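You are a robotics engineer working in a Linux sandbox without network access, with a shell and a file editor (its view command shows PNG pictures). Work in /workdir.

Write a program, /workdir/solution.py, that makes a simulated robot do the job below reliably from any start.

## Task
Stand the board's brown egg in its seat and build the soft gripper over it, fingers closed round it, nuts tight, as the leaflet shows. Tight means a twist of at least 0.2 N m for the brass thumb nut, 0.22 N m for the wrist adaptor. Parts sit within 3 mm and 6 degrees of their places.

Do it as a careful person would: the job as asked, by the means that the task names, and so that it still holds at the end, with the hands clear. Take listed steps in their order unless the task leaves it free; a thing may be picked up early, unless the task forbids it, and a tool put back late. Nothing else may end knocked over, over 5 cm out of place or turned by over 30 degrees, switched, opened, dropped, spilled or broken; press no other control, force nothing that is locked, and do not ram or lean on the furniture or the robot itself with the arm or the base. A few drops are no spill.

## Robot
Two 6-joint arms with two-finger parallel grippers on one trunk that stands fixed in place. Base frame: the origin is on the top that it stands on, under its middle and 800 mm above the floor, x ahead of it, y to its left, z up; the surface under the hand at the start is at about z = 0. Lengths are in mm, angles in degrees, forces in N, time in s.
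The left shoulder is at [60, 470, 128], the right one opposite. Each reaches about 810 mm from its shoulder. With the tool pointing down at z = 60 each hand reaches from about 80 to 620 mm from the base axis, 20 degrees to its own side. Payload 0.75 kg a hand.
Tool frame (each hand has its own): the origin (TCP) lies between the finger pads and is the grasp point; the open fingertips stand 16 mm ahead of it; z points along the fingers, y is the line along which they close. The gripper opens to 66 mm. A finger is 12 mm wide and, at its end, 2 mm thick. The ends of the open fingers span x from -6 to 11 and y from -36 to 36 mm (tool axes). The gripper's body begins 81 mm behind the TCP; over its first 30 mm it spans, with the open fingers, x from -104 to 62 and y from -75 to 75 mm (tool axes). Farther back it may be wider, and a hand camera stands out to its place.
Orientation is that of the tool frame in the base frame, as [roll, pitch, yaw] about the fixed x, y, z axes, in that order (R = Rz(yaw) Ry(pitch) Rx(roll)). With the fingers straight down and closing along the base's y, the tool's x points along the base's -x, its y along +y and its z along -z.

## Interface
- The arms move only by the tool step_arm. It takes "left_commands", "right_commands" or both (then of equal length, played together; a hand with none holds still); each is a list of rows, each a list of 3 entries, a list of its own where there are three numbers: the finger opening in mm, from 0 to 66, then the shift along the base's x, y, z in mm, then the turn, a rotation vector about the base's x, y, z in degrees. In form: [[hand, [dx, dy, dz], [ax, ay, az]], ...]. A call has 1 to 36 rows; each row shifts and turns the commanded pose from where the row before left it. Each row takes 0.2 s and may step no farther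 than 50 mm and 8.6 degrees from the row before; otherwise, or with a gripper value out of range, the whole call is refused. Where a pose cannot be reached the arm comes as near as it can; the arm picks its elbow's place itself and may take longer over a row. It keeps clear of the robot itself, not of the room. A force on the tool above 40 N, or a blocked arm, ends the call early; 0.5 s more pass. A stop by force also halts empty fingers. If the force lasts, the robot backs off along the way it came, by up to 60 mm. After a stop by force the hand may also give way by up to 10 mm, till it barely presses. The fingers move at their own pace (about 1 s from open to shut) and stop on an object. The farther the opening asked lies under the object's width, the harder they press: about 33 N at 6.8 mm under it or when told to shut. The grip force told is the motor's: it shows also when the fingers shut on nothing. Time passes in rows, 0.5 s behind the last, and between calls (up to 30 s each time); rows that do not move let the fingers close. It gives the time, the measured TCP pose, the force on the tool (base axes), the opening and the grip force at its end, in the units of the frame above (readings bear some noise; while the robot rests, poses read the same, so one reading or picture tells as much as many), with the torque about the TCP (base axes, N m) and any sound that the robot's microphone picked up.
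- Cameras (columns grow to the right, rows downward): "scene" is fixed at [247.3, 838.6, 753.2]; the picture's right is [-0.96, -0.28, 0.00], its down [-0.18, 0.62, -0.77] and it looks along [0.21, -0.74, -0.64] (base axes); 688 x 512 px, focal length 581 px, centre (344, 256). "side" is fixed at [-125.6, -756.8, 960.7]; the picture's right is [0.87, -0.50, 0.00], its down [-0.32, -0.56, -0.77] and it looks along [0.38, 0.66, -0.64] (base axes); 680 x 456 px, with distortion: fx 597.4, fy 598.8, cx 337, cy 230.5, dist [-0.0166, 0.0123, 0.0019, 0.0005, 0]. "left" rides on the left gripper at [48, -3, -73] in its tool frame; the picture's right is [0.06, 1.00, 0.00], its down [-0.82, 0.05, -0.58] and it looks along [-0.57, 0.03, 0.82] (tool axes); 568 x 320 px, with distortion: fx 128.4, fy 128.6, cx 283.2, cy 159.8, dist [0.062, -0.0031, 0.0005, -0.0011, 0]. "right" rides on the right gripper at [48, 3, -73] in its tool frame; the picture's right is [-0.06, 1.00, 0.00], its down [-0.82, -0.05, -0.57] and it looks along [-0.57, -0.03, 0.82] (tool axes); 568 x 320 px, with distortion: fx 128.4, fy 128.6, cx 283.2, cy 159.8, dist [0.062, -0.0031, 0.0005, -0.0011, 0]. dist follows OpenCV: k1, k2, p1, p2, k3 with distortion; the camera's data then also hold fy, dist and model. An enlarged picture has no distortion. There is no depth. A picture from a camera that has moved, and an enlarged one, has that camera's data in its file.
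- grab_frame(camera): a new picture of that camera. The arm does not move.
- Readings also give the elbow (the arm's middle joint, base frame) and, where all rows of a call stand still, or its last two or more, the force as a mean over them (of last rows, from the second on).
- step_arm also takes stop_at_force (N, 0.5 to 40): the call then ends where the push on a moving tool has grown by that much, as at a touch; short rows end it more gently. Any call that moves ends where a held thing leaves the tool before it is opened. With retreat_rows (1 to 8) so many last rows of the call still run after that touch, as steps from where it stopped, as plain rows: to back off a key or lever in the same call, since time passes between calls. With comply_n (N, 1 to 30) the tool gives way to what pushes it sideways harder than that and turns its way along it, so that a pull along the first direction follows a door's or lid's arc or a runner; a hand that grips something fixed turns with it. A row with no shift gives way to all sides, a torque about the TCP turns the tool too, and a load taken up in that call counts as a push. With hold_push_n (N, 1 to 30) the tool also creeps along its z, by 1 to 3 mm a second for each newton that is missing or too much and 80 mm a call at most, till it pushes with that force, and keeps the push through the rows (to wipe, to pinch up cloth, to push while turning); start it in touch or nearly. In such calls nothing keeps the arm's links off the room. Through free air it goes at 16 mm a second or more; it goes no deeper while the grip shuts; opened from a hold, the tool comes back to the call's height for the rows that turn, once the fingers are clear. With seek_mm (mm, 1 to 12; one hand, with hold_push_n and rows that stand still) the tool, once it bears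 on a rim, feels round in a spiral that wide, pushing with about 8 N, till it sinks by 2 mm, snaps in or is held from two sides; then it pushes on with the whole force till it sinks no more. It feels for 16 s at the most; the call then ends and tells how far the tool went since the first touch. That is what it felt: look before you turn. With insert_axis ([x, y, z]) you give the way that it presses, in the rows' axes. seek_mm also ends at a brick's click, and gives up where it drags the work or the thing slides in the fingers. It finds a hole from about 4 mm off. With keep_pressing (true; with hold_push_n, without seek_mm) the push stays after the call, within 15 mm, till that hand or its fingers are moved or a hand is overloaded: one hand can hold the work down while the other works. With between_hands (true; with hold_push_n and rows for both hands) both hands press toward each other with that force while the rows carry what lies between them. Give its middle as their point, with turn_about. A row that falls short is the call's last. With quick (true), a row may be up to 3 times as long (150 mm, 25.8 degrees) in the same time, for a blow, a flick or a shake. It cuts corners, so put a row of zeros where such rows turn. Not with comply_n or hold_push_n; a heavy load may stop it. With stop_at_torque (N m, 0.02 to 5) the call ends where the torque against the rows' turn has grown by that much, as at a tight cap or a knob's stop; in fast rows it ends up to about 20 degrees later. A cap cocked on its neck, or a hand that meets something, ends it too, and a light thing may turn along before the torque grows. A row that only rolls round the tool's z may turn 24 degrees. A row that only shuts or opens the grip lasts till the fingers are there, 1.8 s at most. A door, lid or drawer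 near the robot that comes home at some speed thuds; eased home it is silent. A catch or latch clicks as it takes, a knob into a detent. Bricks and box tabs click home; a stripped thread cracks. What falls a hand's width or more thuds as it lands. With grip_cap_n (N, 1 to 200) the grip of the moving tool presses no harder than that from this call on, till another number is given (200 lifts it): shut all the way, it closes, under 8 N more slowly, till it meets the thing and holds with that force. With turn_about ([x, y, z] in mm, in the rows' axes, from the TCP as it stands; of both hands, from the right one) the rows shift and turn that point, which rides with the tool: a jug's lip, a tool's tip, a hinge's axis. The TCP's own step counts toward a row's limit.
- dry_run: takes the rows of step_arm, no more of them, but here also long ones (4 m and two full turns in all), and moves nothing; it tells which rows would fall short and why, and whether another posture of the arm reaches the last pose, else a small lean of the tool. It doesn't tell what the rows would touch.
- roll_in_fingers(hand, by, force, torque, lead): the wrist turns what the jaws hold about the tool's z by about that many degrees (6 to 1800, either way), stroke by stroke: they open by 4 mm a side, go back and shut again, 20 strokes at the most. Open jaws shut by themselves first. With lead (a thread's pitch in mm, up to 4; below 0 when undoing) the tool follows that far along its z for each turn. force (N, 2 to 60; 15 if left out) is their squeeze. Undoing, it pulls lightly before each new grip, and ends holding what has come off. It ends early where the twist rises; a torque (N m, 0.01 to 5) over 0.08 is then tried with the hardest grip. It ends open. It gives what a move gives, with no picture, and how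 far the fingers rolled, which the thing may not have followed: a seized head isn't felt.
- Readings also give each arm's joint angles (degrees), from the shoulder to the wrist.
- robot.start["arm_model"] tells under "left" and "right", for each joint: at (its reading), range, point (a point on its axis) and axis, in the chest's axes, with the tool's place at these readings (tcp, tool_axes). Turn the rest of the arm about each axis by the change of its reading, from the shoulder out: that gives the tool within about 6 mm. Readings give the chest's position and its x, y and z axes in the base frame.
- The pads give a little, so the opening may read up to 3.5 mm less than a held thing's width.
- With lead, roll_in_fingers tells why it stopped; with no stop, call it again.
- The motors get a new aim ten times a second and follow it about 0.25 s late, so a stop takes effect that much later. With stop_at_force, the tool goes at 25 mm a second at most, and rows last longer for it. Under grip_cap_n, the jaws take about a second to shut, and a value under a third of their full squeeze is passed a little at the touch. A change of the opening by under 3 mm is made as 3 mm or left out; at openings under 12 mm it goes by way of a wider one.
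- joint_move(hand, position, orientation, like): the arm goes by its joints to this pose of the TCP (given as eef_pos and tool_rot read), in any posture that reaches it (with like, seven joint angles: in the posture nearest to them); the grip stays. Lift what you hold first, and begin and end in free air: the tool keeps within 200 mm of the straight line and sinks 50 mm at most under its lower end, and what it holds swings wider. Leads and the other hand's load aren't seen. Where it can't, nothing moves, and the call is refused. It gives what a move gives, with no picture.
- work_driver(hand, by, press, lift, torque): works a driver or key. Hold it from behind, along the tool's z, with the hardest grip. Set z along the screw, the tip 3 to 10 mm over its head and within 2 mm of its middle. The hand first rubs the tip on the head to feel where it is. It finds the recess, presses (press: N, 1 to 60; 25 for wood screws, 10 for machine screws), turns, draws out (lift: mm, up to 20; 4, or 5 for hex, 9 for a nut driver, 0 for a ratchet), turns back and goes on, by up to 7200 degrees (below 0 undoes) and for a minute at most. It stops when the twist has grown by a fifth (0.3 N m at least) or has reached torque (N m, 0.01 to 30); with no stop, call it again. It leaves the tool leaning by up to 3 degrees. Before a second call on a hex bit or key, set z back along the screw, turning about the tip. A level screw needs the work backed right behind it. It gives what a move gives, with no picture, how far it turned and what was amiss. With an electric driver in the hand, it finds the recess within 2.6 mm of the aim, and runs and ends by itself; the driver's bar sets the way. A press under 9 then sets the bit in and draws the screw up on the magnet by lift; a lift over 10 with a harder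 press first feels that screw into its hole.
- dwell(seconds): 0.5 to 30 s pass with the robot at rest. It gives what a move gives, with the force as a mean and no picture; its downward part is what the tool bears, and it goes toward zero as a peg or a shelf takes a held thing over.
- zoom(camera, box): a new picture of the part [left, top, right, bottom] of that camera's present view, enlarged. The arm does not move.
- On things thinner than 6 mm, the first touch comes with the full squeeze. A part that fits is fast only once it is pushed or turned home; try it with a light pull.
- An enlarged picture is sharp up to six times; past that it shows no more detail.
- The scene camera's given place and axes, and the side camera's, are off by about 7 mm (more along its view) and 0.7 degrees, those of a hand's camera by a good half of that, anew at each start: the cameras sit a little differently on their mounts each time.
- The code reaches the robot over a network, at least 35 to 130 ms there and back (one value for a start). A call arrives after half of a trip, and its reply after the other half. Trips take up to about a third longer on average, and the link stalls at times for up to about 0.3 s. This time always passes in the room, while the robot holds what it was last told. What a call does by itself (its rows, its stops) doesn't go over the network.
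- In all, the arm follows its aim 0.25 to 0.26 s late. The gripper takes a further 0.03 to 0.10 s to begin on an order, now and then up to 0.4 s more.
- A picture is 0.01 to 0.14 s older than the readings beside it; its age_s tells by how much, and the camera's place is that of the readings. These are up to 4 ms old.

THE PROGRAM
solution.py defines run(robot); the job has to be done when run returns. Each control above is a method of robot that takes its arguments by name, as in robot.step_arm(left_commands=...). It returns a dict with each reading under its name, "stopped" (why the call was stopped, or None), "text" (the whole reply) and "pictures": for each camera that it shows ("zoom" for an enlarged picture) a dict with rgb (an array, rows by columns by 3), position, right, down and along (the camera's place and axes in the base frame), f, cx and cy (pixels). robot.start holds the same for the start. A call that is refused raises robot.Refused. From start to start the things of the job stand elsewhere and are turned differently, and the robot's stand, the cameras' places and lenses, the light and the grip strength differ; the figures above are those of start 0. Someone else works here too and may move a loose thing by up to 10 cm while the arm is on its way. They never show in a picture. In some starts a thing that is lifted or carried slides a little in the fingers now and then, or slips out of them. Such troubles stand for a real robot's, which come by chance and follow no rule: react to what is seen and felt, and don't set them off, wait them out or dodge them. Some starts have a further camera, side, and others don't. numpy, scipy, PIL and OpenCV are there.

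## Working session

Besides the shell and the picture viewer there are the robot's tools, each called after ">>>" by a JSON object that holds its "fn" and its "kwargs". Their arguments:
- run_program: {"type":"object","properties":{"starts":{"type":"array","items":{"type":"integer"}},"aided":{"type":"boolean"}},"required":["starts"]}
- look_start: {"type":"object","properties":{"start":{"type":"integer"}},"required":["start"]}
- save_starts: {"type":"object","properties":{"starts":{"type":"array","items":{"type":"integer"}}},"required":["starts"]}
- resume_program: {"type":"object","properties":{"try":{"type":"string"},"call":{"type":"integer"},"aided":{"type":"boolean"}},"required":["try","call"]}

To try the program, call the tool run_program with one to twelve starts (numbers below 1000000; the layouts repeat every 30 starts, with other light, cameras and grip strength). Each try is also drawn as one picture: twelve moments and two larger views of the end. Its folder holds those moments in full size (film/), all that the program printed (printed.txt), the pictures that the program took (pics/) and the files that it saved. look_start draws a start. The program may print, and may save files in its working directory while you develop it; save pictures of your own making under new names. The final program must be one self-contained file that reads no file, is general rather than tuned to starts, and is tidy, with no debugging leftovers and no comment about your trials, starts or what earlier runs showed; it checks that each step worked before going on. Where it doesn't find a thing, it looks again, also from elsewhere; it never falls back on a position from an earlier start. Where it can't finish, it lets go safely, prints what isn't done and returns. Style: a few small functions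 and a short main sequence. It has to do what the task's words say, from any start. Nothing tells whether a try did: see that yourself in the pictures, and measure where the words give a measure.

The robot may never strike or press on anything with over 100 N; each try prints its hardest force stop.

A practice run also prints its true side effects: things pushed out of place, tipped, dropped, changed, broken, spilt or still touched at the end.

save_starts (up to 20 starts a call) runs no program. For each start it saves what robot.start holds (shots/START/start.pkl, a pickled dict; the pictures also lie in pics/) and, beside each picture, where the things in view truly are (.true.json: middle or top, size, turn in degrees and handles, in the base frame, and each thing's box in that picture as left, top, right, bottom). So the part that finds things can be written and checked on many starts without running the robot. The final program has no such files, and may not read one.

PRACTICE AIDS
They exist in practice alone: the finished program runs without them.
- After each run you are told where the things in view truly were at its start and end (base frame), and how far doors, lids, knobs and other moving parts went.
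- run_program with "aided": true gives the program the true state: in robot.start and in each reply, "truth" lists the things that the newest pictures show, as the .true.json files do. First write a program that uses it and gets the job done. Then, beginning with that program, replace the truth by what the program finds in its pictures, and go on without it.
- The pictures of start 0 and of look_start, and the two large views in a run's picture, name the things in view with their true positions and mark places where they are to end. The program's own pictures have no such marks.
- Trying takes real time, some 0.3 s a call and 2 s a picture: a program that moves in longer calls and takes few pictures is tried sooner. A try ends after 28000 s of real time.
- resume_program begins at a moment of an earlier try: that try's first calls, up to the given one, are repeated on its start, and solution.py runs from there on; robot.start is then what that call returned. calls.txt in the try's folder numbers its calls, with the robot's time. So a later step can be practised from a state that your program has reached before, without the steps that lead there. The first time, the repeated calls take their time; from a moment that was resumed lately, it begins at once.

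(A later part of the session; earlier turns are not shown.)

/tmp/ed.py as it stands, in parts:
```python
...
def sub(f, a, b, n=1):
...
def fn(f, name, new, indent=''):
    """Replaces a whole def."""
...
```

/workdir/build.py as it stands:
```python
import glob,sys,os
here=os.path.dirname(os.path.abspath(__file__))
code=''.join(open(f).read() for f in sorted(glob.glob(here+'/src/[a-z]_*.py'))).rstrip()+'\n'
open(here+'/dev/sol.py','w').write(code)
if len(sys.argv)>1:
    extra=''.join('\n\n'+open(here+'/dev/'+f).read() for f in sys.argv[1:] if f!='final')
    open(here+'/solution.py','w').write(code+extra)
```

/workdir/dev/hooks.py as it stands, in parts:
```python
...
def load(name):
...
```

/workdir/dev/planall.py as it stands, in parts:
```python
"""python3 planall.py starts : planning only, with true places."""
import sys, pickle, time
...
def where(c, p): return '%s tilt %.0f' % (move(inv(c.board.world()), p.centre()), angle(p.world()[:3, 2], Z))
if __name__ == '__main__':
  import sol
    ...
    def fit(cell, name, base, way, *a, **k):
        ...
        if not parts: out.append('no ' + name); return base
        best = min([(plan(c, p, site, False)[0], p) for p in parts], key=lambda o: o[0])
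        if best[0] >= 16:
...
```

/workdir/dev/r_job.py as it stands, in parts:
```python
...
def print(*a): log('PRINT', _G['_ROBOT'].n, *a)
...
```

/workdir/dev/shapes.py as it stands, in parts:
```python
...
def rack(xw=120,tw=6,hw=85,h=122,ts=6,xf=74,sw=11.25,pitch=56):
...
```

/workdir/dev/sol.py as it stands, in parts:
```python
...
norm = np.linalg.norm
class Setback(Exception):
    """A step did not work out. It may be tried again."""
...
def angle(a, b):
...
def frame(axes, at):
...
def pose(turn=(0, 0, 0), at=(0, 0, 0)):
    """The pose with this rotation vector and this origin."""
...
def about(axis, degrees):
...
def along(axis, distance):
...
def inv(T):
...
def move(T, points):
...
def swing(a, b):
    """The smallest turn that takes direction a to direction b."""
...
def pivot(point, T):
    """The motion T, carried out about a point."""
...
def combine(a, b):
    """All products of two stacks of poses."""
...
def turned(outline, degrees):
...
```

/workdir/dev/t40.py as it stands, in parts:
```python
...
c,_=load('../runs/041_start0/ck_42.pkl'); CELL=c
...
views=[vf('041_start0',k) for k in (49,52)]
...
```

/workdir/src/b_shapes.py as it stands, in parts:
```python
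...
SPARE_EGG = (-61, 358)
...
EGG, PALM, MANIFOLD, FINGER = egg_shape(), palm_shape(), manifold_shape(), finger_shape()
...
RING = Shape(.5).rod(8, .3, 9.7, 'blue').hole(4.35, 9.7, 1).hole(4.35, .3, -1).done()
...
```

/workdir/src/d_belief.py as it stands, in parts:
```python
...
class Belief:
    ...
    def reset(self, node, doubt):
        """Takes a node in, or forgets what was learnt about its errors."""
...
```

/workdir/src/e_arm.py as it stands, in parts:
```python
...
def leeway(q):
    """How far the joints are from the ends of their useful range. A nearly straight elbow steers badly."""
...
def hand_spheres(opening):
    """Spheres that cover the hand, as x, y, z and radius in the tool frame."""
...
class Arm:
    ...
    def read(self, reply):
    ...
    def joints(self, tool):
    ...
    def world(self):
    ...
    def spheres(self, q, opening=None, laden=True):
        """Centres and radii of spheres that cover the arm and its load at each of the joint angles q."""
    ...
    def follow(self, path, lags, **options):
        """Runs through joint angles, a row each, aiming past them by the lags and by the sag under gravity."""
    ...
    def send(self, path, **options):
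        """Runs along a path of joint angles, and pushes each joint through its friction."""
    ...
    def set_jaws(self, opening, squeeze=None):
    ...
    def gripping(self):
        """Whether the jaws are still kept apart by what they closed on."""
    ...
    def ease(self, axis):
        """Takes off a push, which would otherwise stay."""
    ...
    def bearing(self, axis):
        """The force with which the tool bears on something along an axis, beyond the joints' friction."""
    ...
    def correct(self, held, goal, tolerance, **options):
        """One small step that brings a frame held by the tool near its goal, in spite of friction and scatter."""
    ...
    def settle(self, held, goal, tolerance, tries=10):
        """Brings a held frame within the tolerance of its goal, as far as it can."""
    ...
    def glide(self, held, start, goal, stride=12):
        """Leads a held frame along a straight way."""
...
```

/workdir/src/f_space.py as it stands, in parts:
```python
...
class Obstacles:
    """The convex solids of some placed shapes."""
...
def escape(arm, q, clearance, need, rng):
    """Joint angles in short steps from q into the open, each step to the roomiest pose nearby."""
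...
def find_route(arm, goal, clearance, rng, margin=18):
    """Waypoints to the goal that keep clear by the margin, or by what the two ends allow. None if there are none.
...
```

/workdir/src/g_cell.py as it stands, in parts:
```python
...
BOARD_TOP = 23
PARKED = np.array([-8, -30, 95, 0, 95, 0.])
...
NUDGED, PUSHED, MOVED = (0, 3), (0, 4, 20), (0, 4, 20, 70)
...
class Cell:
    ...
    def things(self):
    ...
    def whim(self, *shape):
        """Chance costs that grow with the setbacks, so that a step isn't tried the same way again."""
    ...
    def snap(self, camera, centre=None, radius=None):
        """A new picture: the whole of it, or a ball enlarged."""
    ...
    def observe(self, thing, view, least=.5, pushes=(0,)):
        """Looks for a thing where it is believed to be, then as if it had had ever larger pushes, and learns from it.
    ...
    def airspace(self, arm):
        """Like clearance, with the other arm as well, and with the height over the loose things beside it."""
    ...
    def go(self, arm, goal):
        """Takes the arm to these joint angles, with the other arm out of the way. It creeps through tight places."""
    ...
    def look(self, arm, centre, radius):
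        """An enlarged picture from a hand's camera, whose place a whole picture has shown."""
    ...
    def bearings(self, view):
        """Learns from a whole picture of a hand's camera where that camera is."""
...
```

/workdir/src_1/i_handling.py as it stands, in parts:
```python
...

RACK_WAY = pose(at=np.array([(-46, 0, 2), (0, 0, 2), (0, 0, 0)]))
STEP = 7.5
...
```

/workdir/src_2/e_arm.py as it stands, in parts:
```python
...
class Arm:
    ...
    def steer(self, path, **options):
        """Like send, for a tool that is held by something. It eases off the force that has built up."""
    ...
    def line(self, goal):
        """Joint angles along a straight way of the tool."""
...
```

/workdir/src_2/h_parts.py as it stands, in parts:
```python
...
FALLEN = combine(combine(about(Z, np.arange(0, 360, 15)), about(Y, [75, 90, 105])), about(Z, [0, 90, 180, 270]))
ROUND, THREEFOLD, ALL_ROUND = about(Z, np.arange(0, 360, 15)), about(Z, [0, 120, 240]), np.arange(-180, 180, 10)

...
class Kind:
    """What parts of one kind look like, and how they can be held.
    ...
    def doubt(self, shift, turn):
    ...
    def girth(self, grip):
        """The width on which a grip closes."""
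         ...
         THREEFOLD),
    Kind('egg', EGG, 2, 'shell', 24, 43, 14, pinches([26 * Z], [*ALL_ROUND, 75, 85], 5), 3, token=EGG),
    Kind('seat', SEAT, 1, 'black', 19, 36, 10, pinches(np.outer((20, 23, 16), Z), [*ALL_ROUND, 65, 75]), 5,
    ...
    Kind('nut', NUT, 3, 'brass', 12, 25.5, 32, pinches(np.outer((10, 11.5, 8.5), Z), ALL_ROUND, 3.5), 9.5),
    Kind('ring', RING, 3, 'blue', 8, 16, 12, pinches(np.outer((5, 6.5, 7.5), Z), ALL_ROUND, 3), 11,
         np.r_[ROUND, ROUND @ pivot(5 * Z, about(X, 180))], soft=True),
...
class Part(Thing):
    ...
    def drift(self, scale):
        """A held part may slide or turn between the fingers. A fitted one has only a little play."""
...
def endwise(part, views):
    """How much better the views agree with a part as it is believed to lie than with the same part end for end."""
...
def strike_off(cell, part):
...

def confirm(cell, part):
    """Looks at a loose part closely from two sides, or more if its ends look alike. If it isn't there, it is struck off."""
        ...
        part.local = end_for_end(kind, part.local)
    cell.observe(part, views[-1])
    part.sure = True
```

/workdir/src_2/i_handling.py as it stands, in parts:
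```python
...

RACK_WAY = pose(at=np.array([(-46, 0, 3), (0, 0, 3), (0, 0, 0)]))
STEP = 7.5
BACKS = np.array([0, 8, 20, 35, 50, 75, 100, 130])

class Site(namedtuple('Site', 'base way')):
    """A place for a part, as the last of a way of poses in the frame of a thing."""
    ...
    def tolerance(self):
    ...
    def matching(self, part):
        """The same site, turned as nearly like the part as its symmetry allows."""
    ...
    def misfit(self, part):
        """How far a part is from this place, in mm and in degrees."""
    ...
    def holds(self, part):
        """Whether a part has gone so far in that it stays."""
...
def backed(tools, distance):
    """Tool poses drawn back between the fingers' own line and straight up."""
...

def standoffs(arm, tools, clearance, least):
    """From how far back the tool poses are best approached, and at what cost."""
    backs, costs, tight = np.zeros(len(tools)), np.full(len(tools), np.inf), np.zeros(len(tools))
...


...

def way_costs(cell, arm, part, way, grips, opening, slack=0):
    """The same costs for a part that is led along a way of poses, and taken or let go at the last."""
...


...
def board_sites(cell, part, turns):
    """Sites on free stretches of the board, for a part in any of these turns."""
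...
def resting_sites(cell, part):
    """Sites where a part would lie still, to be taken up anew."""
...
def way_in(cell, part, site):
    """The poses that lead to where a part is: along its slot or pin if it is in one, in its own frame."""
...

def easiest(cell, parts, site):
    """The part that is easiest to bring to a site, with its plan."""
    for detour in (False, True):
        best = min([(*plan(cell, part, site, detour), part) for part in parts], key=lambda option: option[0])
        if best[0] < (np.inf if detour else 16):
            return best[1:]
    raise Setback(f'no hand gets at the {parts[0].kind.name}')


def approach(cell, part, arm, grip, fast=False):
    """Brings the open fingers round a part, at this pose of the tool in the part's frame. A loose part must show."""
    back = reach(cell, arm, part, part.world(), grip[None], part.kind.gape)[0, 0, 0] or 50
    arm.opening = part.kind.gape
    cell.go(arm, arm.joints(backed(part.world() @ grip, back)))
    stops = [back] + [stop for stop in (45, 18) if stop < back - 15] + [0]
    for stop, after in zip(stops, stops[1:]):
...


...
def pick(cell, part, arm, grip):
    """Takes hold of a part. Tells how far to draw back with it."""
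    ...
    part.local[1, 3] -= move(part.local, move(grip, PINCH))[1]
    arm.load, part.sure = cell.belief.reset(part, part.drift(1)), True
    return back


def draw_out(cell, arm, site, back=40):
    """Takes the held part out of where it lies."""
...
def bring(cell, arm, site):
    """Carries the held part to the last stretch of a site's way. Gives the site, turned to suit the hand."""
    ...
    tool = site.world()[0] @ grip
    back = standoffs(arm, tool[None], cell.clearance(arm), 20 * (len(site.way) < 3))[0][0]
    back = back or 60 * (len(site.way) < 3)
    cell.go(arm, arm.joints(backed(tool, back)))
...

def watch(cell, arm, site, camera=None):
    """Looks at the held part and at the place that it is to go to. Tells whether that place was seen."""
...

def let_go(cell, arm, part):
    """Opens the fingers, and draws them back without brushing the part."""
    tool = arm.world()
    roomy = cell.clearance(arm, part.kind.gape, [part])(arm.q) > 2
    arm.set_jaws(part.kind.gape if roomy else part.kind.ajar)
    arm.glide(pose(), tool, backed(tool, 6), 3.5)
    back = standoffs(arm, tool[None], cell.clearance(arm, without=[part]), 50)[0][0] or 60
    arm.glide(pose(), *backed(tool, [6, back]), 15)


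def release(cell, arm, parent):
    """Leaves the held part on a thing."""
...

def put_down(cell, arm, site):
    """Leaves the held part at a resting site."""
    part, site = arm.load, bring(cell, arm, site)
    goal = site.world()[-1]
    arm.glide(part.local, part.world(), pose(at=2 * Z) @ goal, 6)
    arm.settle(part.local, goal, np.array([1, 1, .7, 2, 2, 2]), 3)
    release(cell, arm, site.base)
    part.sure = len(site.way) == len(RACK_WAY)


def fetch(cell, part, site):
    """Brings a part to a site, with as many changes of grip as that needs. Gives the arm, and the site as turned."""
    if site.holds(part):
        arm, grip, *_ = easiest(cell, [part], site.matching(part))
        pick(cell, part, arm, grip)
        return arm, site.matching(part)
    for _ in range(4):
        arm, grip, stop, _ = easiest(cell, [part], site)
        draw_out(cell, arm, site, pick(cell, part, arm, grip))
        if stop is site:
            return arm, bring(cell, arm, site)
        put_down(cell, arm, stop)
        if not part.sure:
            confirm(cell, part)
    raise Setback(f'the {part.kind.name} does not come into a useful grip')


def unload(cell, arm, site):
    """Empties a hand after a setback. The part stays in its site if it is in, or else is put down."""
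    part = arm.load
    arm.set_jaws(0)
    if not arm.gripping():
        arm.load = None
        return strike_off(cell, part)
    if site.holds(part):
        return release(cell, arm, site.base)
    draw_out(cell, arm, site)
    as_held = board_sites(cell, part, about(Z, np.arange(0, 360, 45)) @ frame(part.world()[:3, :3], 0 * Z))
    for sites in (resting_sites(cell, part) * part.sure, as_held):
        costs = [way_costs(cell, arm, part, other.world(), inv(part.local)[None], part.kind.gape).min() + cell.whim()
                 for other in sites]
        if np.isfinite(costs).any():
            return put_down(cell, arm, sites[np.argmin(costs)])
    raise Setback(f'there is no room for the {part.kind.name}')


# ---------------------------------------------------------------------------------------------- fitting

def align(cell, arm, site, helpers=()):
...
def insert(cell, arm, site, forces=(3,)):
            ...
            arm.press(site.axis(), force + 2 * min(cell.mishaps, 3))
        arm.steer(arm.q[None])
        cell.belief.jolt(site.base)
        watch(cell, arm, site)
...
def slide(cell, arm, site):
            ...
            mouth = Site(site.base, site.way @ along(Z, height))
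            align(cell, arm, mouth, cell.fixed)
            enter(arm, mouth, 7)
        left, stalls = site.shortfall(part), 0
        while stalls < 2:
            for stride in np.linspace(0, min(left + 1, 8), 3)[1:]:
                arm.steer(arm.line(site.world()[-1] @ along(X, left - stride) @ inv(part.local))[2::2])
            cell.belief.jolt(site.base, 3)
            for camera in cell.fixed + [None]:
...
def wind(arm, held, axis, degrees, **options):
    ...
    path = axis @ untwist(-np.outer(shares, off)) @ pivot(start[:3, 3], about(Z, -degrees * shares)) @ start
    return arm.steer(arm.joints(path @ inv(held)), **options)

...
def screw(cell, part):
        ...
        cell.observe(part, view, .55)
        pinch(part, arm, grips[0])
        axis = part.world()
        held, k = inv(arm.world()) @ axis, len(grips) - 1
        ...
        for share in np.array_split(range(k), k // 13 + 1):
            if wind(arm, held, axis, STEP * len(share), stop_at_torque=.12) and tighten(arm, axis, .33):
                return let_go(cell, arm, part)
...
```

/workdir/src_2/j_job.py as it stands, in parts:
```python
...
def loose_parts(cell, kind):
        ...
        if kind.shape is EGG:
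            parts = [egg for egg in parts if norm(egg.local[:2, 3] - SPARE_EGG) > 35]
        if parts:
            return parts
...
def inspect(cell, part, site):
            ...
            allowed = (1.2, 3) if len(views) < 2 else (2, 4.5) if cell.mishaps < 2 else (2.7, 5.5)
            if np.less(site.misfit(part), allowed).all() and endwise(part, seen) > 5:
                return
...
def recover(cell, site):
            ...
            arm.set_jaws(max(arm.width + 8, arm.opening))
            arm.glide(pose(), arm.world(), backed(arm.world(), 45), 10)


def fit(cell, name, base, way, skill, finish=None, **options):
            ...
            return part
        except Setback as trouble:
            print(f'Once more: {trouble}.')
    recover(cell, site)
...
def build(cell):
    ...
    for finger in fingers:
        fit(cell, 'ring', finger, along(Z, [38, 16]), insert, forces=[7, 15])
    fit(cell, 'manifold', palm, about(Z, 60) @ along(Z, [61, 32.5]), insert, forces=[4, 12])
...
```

```bash
cd /workdir; python3 - <<'E'
s=open('src/e_arm.py').read().rstrip('\n')+'\n\n\n'; open('src/e_arm.py','w').write(s)
s=open('src/f_space.py').read().rstrip('\n')+'\n\n\n'; open('src/f_space.py','w').write(s)
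E
cat > /tmp/e2.py <<'E'
exec(open('/tmp/ed.py').read())
f = 'h_parts.py'
sub(f, "ROUND, THREEFOLD, ALL_ROUND =", "ASKEW = combine(about(Z, np.arange(0, 360, 7.5)), about(X, [0, -8, 8, -16, 16]))\nROUND, THREEFOLD, ALL_ROUND =")
sub(f, "Kind('ring', RING, 3, 'blue', 8, 16, 12,", "Kind('ring', RING, 3, 'blue', 8, 16, 8,")
sub(f, "Kind('egg', EGG, 2, 'shell', 24, 43, 14,", "Kind('egg', EGG, 2, 'shell', 24, 43, 15,")
sub(f, '''    cell.observe(part, views[-1])
    part.sure = True
''', '''    cell.observe(part, views[-1])
    level(cell, part)
    part.sure = True
''')
sub(f, '''def confirm(cell, part):''', '''def level(cell, part):
    """A round part that nearly stands on one of its ends does so exactly."""
    axis = part.local[:3, 2]
    if part.kind.round and abs(axis[2]) > .99 and part.centre()[2] < BOARD_TOP + part.shape.radius + 3:
        part.local = pivot(move(part.local, part.shape.middle), swing(axis, np.sign(axis[2]) * Z)) @ part.local
        cell.belief.reset(part, part.kind.doubt(1, .7))


def confirm(cell, part):''')

f = 'i_handling.py'
sub(f, "(-46, 0, 3), (0, 0, 3), (0, 0, 0)", "(-46, 0, 2), (0, 0, 2), (0, 0, 0)")
fn(f, 'standoffs', '''
def standoffs(arm, tools, clearance, least, slack=0):
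    """From how far back the tool poses are best approached, and at what cost. A cramped standoff costs more."""
    backs, costs, tight = np.zeros(len(tools)), np.full(len(tools), np.inf), np.zeros(len(tools))
    left = np.arange(len(tools))
    for back in BACKS:
        q = arm.joints(backed(tools[left], back))
        play = leeway(q) + slack / 3
        left, play, room = left[play > 1], play[play > 1], clearance(q[play > 1]) + slack
        left, play, room = (values[room > .3 + .03 * back] for values in (left, play, room))
        tight[left] = np.maximum(tight[left], (2 + .1 * back) / (room + .5) + 8 / (play + 2))
        free = (room > 15) & (back >= least)
        cost = tight[left] + back / 100 + np.where(free, 0, 10 if back >= 20 else np.inf)
        backs[left[cost < costs[left]]] = back
        costs[left], left = np.minimum(costs[left], cost), left[~free]
    return backs, costs
''')
fn(f, 'reach', '''
def reach(cell, arm, part, T, tools, opening, slack=0):
    """Standoffs and costs of these poses of the tool round the part, if that lay at T."""
    found, usable = np.full((2, len(tools)), np.inf), tools[:, 2, 2] < .3
    clearance = cell.clearance(arm, opening, [part], [(part.shape, T)], laden=False)
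    found[:, usable] = standoffs(arm, tools[usable], clearance, 50, slack)
    return found
''')
fn(f, 'way_costs', '''
def way_costs(cell, arm, part, way, grips, opening, slack=0, turns=None):
    """The costs of turns and grips for a part that is led along a way of poses, and taken or let go at the last."""
    held = combine(part.kind.symmetry if turns is None else turns, grips)
    costs = reach(cell, arm, part, way[-1], way[-1] @ held, opening, slack)[1]
    clearance = cell.clearance(arm, part.kind.width, [part], laden=False)
    for T in way[:-1]:
        costs[np.isfinite(costs)] += .5 * standoffs(arm, T @ held[np.isfinite(costs)], clearance, 0, slack)[1]
    return costs.reshape(-1, len(grips))
''')
fn(f, 'plan', '''
def plan(cell, part, site, pains):
    """The cost, the arm and grip to take a part with, and the site to take it to next.

    With some pains it may be put down on the way. With more, the fingers may open less, and close on it askew.
    """
    kind, start = part.kind, Site(part, way_in(cell, part, site))
    sites = [start, site] + (resting_sites(cell, part) if pains else [])
    turns = pivot(kind.waist * Z, ASKEW) if pains > 1 and kind.round else kind.symmetry
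    first = np.array([way_costs(cell, arm, part, start.world(), kind.grips, kind.ajar if pains > 1 else kind.gape, 0, turns)
                      for arm in cell.arms]) + 20 * norm(turns[:, 2:, :2], axis=2)
    ends = np.array([first.min(1)] + [[
        way_costs(cell, arm, part, other.world(), kind.grips, kind.ajar if other is site else kind.gape).min(0)
        for arm in cell.arms] for other in sites[1:]])
    own = kind.costs + 2 * kind.grips[:, 2, 2] + 5 + 2 * cell.whim(2, len(kind.grips))
    hops = (ends[:, None] + ends + own).reshape(len(sites), len(sites), -1)
    total, after = dijkstra(hops.min(2), indices=1, return_predecessors=True)
    after = max(after[0], 1)
    side, k = divmod(hops[0, after].argmin(), len(kind.grips))
    return total[0], cell.arms[side], turns[first[side, :, k].argmin()] @ kind.grips[k], sites[after]
''')
fn(f, 'easiest', '''
def easiest(cell, parts, site):
    """The part that is easiest to bring to a site, with its plan."""
    options = []
    for pains, enough in enumerate((16, 26, np.inf)):
        options += [(*plan(cell, part, site, pains), part) for part in parts]
        best = min(options, key=lambda option: option[0])
        if best[0] < enough:
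            return best[1:]
    raise Setback(f'no hand gets at the {parts[0].kind.name}')
''')
fn(f, 'approach', '''
def opening_for(cell, arm, part, tool):
    """The fingers open well clear of a part if there is room for that."""
    roomy = cell.clearance(arm, part.kind.gape, [part], laden=False)(arm.joints(tool)) > .3
    return part.kind.gape if roomy else part.kind.ajar


def approach(cell, part, arm, grip, fast=False):
    """Brings the open fingers round a part, at this pose of the tool in the part's frame. A loose part must show."""
    planned = part.world() @ grip
    opening = opening_for(cell, arm, part, planned)
    back = reach(cell, arm, part, part.world(), planned[None], opening, 1)[0, 0] or 20
    arm.set_jaws(opening)
    cell.go(arm, arm.joints(backed(planned, back)))
    stops = [back] + [stop for stop in (45, 18) if stop < back - 15] + [0]
    for stop, after in zip(stops, stops[1:]):
        view = cell.look(arm, part.centre(), part.kind.size + 14)
        if cell.observe(part, view, .53, NUDGED) is False and not fast:
            raise Setback(f'the {part.kind.name} is not where it was')
        if cell.clearance(arm, opening, [part])(arm.joints(part.world() @ grip)) < -3:
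            raise Setback(f'there is no room round the {part.kind.name}')
        arm.glide(inv(grip), *backed(part.world() @ grip, [stop, after]) @ inv(grip))
    return back
''')
fn(f, 'pinch', '''
def pinch(part, arm, grip, tolerance=(1, 1, 1, 2, 2, 2)):
    """Shuts the fingers on a part. Gives the lag of the joints before that."""
    arm.settle(inv(grip), part.world(), np.array(tolerance), 5)
    lag, arm.girth = arm.lag, part.kind.girth(grip)
    arm.set_jaws(0, part.kind.squeeze)
    if not arm.gripping() or arm.width > arm.girth + 2 + part.kind.width * abs(grip[2, 1]):
        raise Setback(f'the fingers missed the {part.kind.name}')
    return lag
''')
sub(f, '''    arm.load, part.sure = cell.belief.reset(part, part.drift(1)), True
''', '''    arm.load, part.sure = cell.belief.reset(part, part.drift(1) + part.kind.doubt(0, 50 * abs(grip[2, 1]))), True
''')
sub(f, '''    back = standoffs(arm, tool[None], cell.clearance(arm), 20 * (len(site.way) < 3))[0][0]
''', '''    back = standoffs(arm, tool[None], cell.clearance(arm), 20 * (len(site.way) < 3), 3)[0][0]
''')
fn(f, 'let_go', '''
def let_go(cell, arm, part):
    """Opens the fingers, and draws them back without brushing the part."""
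    tool = arm.world()
    arm.set_jaws(opening_for(cell, arm, part, tool))
    arm.glide(pose(), tool, backed(tool, 6), 3.5)
    back = standoffs(arm, tool[None], cell.clearance(arm, without=[part]), 50, 3)[0][0] or 30
    arm.glide(pose(), *backed(tool, [6, back]), 15)
''')
fn(f, 'put_down', '''
def put_down(cell, arm, site):
    """Leaves the held part at a resting site. A squashed finger must swell first, or it would fall through the rack."""
    part, site, racked = arm.load, bring(cell, arm, site), len(site.way) == len(RACK_WAY)
    goal = pose(at=2 * racked * Z) @ site.world()[-1]
    arm.glide(part.local, part.world(), pose(at=2 * Z) @ goal, 6)
    arm.settle(part.local, goal, np.array([1, 1, .7, 2, 2, 2]), 3)
    if racked:
        arm.set_jaws(0, 4)
    release(cell, arm, site.base)
    part.sure = racked
''')
fn(f, 'fetch', '''
def fetch(cell, part, site):
    """Brings a part to a site, with as many changes of grip as that needs. Gives the arm, and the site as turned."""
    for _ in range(4):
        inside, (arm, grip, stop, _) = site.holds(part), easiest(cell, [part], site)
        back = pick(cell, part, arm, grip)
        if inside and stop is site:
            return arm, site.matching(part)
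        draw_out(cell, arm, site, back)
        if stop is site:
            return arm, bring(cell, arm, site)
        put_down(cell, arm, stop)
        if not part.sure:
            confirm(cell, part)
    raise Setback(f'the {part.kind.name} does not come into a useful grip')
''')
fn(f, 'unload', '''
def unload(cell, arm, site):
    """Empties a hand after a setback. The part stays in its site if it is in, or else is put down."""
    part = arm.load
    arm.set_jaws(0)
    if arm.width < 1.5:
        arm.load = None
        return strike_off(cell, part)
    if part.sure and site.holds(part):
        return release(cell, arm, site.base)
    part.sure, arm.girth = part.sure and arm.gripping(), min(arm.girth, arm.width + 2)
    draw_out(cell, arm, site)
    hanging = board_sites(cell, part, about(Z, np.arange(0, 360, 45)) @ about(Y, 180) @ frame(part.local[:3, :3], 0 * Z))
    lifted = [Site(other.base, along(Z, lift) @ other.way) for lift in (0, 5, 12) for other in hanging]
    for sites in (resting_sites(cell, part) * part.sure, *np.split(np.array(lifted + [None], object)[:-1], 3)):
        costs = [way_costs(cell, arm, part, other.world(), inv(part.local)[None], part.kind.gape).min() + cell.whim()
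                 for other in sites]
        if np.isfinite(costs).any():
            return put_down(cell, arm, sites[np.argmin(costs)])
    raise Setback(f'there is no room for the {part.kind.name}')
''')
sub(f, '''    lifted = [Site(other.base, along(Z, lift) @ other.way) for lift in (0, 5, 12) for other in hanging]
    for sites in (resting_sites(cell, part) * part.sure, *np.split(np.array(lifted + [None], object)[:-1], 3)):
''', '''    lifted = [[Site(other.base, along(Z, lift) @ other.way) for other in hanging] for lift in (0, 5, 12, 25)]
    for sites in [resting_sites(cell, part) * part.sure] + lifted:
''')
fn(f, 'align', '''
def align(cell, arm, site):
    """Looks and corrects till the held part stands exactly before the last stretch of its way."""
    for k in range(3):
        if not watch(cell, arm, site):
            cell.bearings(cell.snap(arm.camera))
        for camera in cell.fixed:
            watch(cell, arm, site, camera)
        if k and abs(arm.error(arm.load.local, site.world()[-2]) / site.tolerance()).max() < 1.3:
            return
        arm.settle(arm.load.local, site.world()[-2], site.tolerance())
''')
fn(f, 'enter', '''
def enter(arm, site, depth=5.5, gate=0):
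    """Feeds the held part forward, keeping it on its line. Tells whether it got that deep.

    If it strays from the line before it is through the gate, it goes back to start again.
    """
    start, axis, aim = site.world()[-2], site.axis(), 0
    for _ in range(12 + 3 * gate):
        error = arm.error(arm.load.local, start)
        sunk, astray = error[:3] @ (axis @ start[:3, :3]), abs(error[2]) > 1 and aim < gate + 1
        if gate and astray:
            aim = -.5
        elif sunk > depth:
            return True
        else:
            aim = min(max(aim, sunk) + 1.5, sunk + np.clip((4 - arm.bearing(axis)) / 2, -1, 3.5))
        arm.correct(arm.load.local, pose(at=aim * axis) @ start, site.tolerance())
    return False
''')
sub(f, "        arm.steer(arm.q[None])\n", "        arm.ease(site.axis())\n")
sub(f, '''            align(cell, arm, mouth, cell.fixed)
            enter(arm, mouth, 7)
''', '''            align(cell, arm, mouth)
            enter(arm, mouth, 7, 4)
''')
sub(f, '''                arm.steer(arm.line(site.world()[-1] @ along(X, left - stride) @ inv(part.local))[2::2])
''', '''                arm.correct(part.local, site.world()[-1] @ along(X, left - stride), site.tolerance())
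''')
sub(f, "    return arm.steer(arm.joints(path @ inv(held)), **options)", "    return arm.send(arm.joints(path @ inv(held)), **options)")
fn(f, 'tighten', '''
def tighten(arm, axis):
    """Turns on in small steps till the twist is well over what is asked, friction and all. Tells whether it got tight."""
    twists = []
    while len(twists) < 12 and max(twists, default=0) < TIGHT and max(twists[-2:] * (len(twists) > 2), default=1) > .2:
        turned_on = arm.joints(axis @ about(Z, -2) @ inv(axis) @ arm.world())
        arm.follow(np.array([arm.q, turned_on]), np.array([arm.lag, arm.lag]))
        twists.append(arm.torque[2])
    return max(twists) > .8 * TIGHT
''')
sub(f, "STEP = 7.5\n", "STEP, TIGHT = 7.5, .48\n")
sub(f, '''        arm.opening = part.kind.gape
        arm.steer(arm.joints(part.world() @ grips[:k + 1:2][::-1]), wait=1, rest=1, quick=True)
''', '''        arm.set_jaws(part.kind.gape)
        arm.send(arm.joints(part.world() @ grips[:k + 1:2][::-1]), rest=1, quick=True)
''')
sub(f, "        pinch(part, arm, grips[0])\n", "        arm.lag, arm.moored = pinch(part, arm, grips[0], (1.3, 1.3, 2, 3, 3, 5)), True\n")
sub(f, "and tighten(arm, axis, .33):", "and tighten(arm, axis):")

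f = 'j_job.py'
sub(f, "insert, forces=[7, 15])", "insert, forces=[7, 10])")
sub(f, '''            parts = [egg for egg in parts if norm(egg.local[:2, 3] - SPARE_EGG) > 35]
''', '''            parts = [egg for egg in parts if norm(egg.local[:2, 3] - SPARE_EGG) > 35]
''')
sub(f, '''    for _ in range(4):
        centre, radius = part.centre(), part.kind.size + 25
''', '''    for camera in cell.fixed * (part.shape is EGG):
        cell.observe(part, cell.snap(camera, part.centre(), 60), .62)
    for _ in range(4):
        centre, radius = part.centre(), part.kind.size + 25
''')
sub(f, "            if np.less(site.misfit(part), allowed).all() and endwise(part, seen) > 5:", "            if len(seen) > (part.shape is EGG) and np.less(site.misfit(part), allowed).all() and endwise(part, seen) > 5:")
sub(f, '''            arm.glide(pose(), arm.world(), backed(arm.world(), 45), 10)
''', '''            arm.glide(pose(), arm.world(), backed(arm.world(), 20), 10)
''')
sub(f, "        except Setback as trouble:\n            print(f'Once", "        except (Setback, ValueError, cell.robot.Refused) as trouble:\n            print(f'Once")
E
python3 /tmp/e2.py && python3 build.py && cd dev && sed -i 's/plan(c, p, site, False)/plan(c, p, site, 0)/; s/best = min(\[(plan(c, p, site, True)\[0\], p) for p in parts\], key=lambda o: o\[0\]); out.append(.%s %.0f%s. % (name, best\[0\], where(c, best\[1\]) if best\[0\] > 30 else ..))/best = hard(c, parts, site, name, out)/' planall.py && python3 - <<'E'
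s=open('planall.py').read()
s=s.replace("if __name__","""def hard(c, parts, site, name, out):
    opts = []
    for pains, enough in enumerate((16, 26, np.inf)):
        opts += [(*plan(c, p, site, pains), p, pains) for p in parts]; b = min(opts, key=lambda o: o[0])
        if b[0] < enough: break
    cost, arm, grip, stop, p, pains = b; t = '%s %.0f p%d%s' % (name, cost, pains, '' if stop is site else 'D')
    if np.isfinite(cost):
        T = p.world() @ grip; op = opening_for(c, arm, p, T); back = reach(c, arm, p, p.world(), T[None], op, 1)[0, 0]
        arm.width = op; c.other(arm).q = PARKED; q = arm.joints(backed(T, back)); sp = c.airspace(arm)
        path = escape(arm, q, sp, (9, -99), c.chance); rooms = sp(path)[:, 0]; arm.q = PARKED
        cen, rad = arm.spheres(arm.joints(T)[None], op); keep = np.r_[hand_spheres(round(op))[:, 2] < -20, [True] * 6]
        hi = Obstacles([(t.shape, t.world()) for t in c.things() if t is not p]).clearance(cen[:, keep], rad[keep])[0]
        if hi < 12 or cost > 26: t += ' %s %s skew%.0f lean%.0f q3 %.0f op%d back%d hi%.1f esc%d min%.1f route %s' % (where(c, p), arm.name[0], np.degrees(grip[2, 1]), angle(T[:3, 2], -Z), q[2], op, back, hi, len(path) - 1, rooms.min(), find_route(arm, path[-1], sp, c.chance) is not None)
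    else: t += where(c, p)
    out.append(t); return cost, p
if __name__""",1)
open('planall.py','w').write(s)
E
export OMP_NUM_THREADS=1; (time python3 planall.py $(seq 0 14) > /tmp/p0.txt 2>&1) 2>/tmp/t0.txt & python3 planall.py $(seq 15 29) > /tmp/p1.txt 2>&1; wait; cat /tmp/p0.txt /tmp/p1.txt /tmp/t0.txt
```

```text
Traceback (most recent call last):
  File "/workdir/dev/planall.py", line 49, in <module>
    sol.fit = fit; sol.build(c)
                   ~~~~~~~~~^^^
  File "/workdir/dev/sol.py", line 2110, in build
    fit(cell, 'seat', stand, along(Z, [25, 12]), insert)
    ~~~^^^^^^^^^^^^^^^^^^^^^^^^^^^^^^^^^^^^^^^^^^^^^^^^^
  File "/workdir/dev/planall.py", line 44, in fit
    best = min([(plan(c, p, site, 0)[0], p) for p in parts], key=lambda o: o[0])
                 ~~~~^^^^^^^^^^^^^^^
  File "/workdir/dev/sol.py", line 1670, in plan
    first = np.array([way_costs(cell, arm, part, start.world(), kind.grips, kind.ajar if pains > 1 else kind.gape, 0, turns)
            ~~~~~~~~~~~~~~~~~~~~~~~~~~~~~~~~~~~~~~~~~~~~~~~~~~~~~~~~~~~~~~~~~~~~~~~~~~~~~~~~~~~~~~~~~~~~~~~~~~~~~~~~~~~~~~~~
ValueError: operands could not be broadcast together with shapes (2,24,114) (24,2) 
Traceback (most recent call last):
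  File "/workdir/dev/planall.py", line 49, in <module>
    sol.fit = fit; sol.build(c)
                   ~~~~~~~~~^^^
  File "/workdir/dev/sol.py", line 2110, in build
    fit(cell, 'seat', stand, along(Z, [25, 12]), insert)
    ~~~^^^^^^^^^^^^^^^^^^^^^^^^^^^^^^^^^^^^^^^^^^^^^^^^^
  File "/workdir/dev/planall.py", line 44, in fit
    best = min([(plan(c, p, site, 0)[0], p) for p in parts], key=lambda o: o[0])
                 ~~~~^^^^^^^^^^^^^^^
  File "/workdir/dev/sol.py", line 1670, in plan
    first = np.array([way_costs(cell, arm, part, start.world(), kind.grips, kind.ajar if pains > 1 else kind.gape, 0, turns)
            ~~~~~~~~~~~~~~~~~~~~~~~~~~~~~~~~~~~~~~~~~~~~~~~~~~~~~~~~~~~~~~~~~~~~~~~~~~~~~~~~~~~~~~~~~~~~~~~~~~~~~~~~~~~~~~~~
ValueError: operands could not be broadcast together with shapes (2,24,114) (24,2) 

real	0m0.761s
user	0m0.498s
sys	0m0.106s
```

```bash
cd /workdir; sed -i 's/norm(turns\[:, 2:, :2\], axis=2)/norm(turns[:, 2:3, :2], axis=2)/' src/i_handling.py; python3 build.py; cd dev; export OMP_NUM_THREADS=1; (time python3 planall.py $(seq 0 14) > /tmp/p0.txt 2>&1) 2>/tmp/t0.txt & python3 planall.py $(seq 15 29) > /tmp/p1.txt 2>&1; wait; cat /tmp/p0.txt /tmp/p1.txt /tmp/t0.txt | sed 's/  */ /g'
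```

```text
Still running in the background as job /tmp/bash_jobs.1000/86629bd876f6 (pid 10680).
```

```bash
cat /tmp/p0.txt /tmp/p1.txt | sed 's/  */ /g'; free -m; ps aux --sort=-%cpu | head -4
```

```text
0 finger 17 p1D; ring 19 p2 [ 158. -256. -2.] tilt 90 r skew-16 lean60 q3 50 op21 back50 hi1.9 esc0 min25.0 route True
1 ring 22 p2 [ 142. -144. 5.] tilt 0 r skew-8 lean21 q3 33 op27 back20 hi0.9 esc2 min3.9 route True; coupling 18 p0 [-23. 101. 7.] tilt 90 l skew0 lean50 q3 47 op27 back20 hi5.9 esc0 min10.9 route True
2 
3 egg 16 p1D [197. 23. 11.] tilt 88 r skew0 lean28 q3 36 op54 back50 hi5.4 esc0 min25.0 route True
4 ring inf p0[154. -86. -1.] tilt 33; no ring
5 nut 17 p1D [-164. 132. -15.] tilt 180 l skew0 lean20 q3 121 op36 back50 hi5.1 esc0 min25.0 route True
6 ring 20 p0 [ 142. -213. 5.] tilt 0 r skew0 lean50 q3 33 op27 back20 hi3.5 esc1 min7.4 route True; ring 24 p2D [159. -22. -2.] tilt 90 l skew-16 lean40 q3 38 op21 back50 hi9.5 esc0 min25.0 route True
7 finger 17 p1D; manifold 14 p1D
8 
9 nut 17 p1D
10 egg 17 p1D; finger 16 p1D
11 nut 17 p1D; ring 27 p2 [ 79. -313. -11.] tilt 81 r skew-16 lean58 q3 145 op21 back20 hi12.2 esc1 min4.1 route True
12 ring 16 p2 [135. -94. 5.] tilt 0 l skew-8 lean60 q3 39 op27 back50 hi0.4 esc0 min18.7 route True
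13 
14 
15 nut 17 p1D [-153. 176. -15.] tilt 180 l skew0 lean20 q3 128 op36 back50 hi5.1 esc0 min25.0 route True; nut 20 p0; ring inf p0[ 154. -129. -2.] tilt 22
16 ring 16 p1D [-156. -290. -16.] tilt 90 r skew0 lean20 q3 121 op27 back50 hi5.1 esc0 min25.0 route True; ring 10 p2 [ 153. -145. 0.] tilt 41 r skew0 lean60 q3 35 op21 back50 hi5.0 esc0 min25.0 route True
17 
18 ring 25 p2 [ 86. -314. -11.] tilt 90 r skew16 lean56 q3 143 op21 back20 hi0.6 esc1 min9.0 route True
19 
20 seat 16 p1D
21 ring 20 p0 [124. -50. 5.] tilt 0 r skew0 lean10 q3 31 op27 back20 hi0.8 esc1 min2.3 route False
22 nut 17 p1D; ring inf p0[ 158. -254. -2.] tilt 90
23 coupling 11 p2 [116. 54. 8.] tilt 90 l skew0 lean18 q3 46 op21 back75 hi5.3 esc0 min17.8 route True
24 nut 17 p1D [-170. 20. -15.] tilt 180 l skew0 lean20 q3 110 op36 back50 hi7.6 esc0 min20.7 route True; ring 20 p2 [ 136. -241. 5.] tilt 0 r skew0 lean30 q3 27 op21 back20 hi1.3 esc1 min5.9 route True
25 egg 18 p1D; nut 18 p1D [-146. 254. -15.] tilt 180 l skew0 lean30 q3 111 op36 back50 hi7.9 esc0 min25.0 route True; ring inf p0[-126. -274. -16.] tilt 90
26 ring inf p0[ 153. -257. -2.] tilt 90; ring inf p0[-128. -88. -16.] tilt 90
27 nut 17 p1D [-154. 28. -15.] tilt 180 l skew0 lean30 q3 72 op36 back50 hi4.2 esc0 min19.9 route True; ring inf p0[ 157. -250. -2.] tilt 90
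28 
               total        used        free      shared  buff/cache   available
Mem:            3984         552        3244          13         429        3431
Swap:              0           0           0
USER       PID %CPU %MEM    VSZ   RSS TTY      STAT START   TIME COMMAND
root      2432  0.4  0.0      0     0 ?        I    10:32   1:35 [kdamond.0]
```

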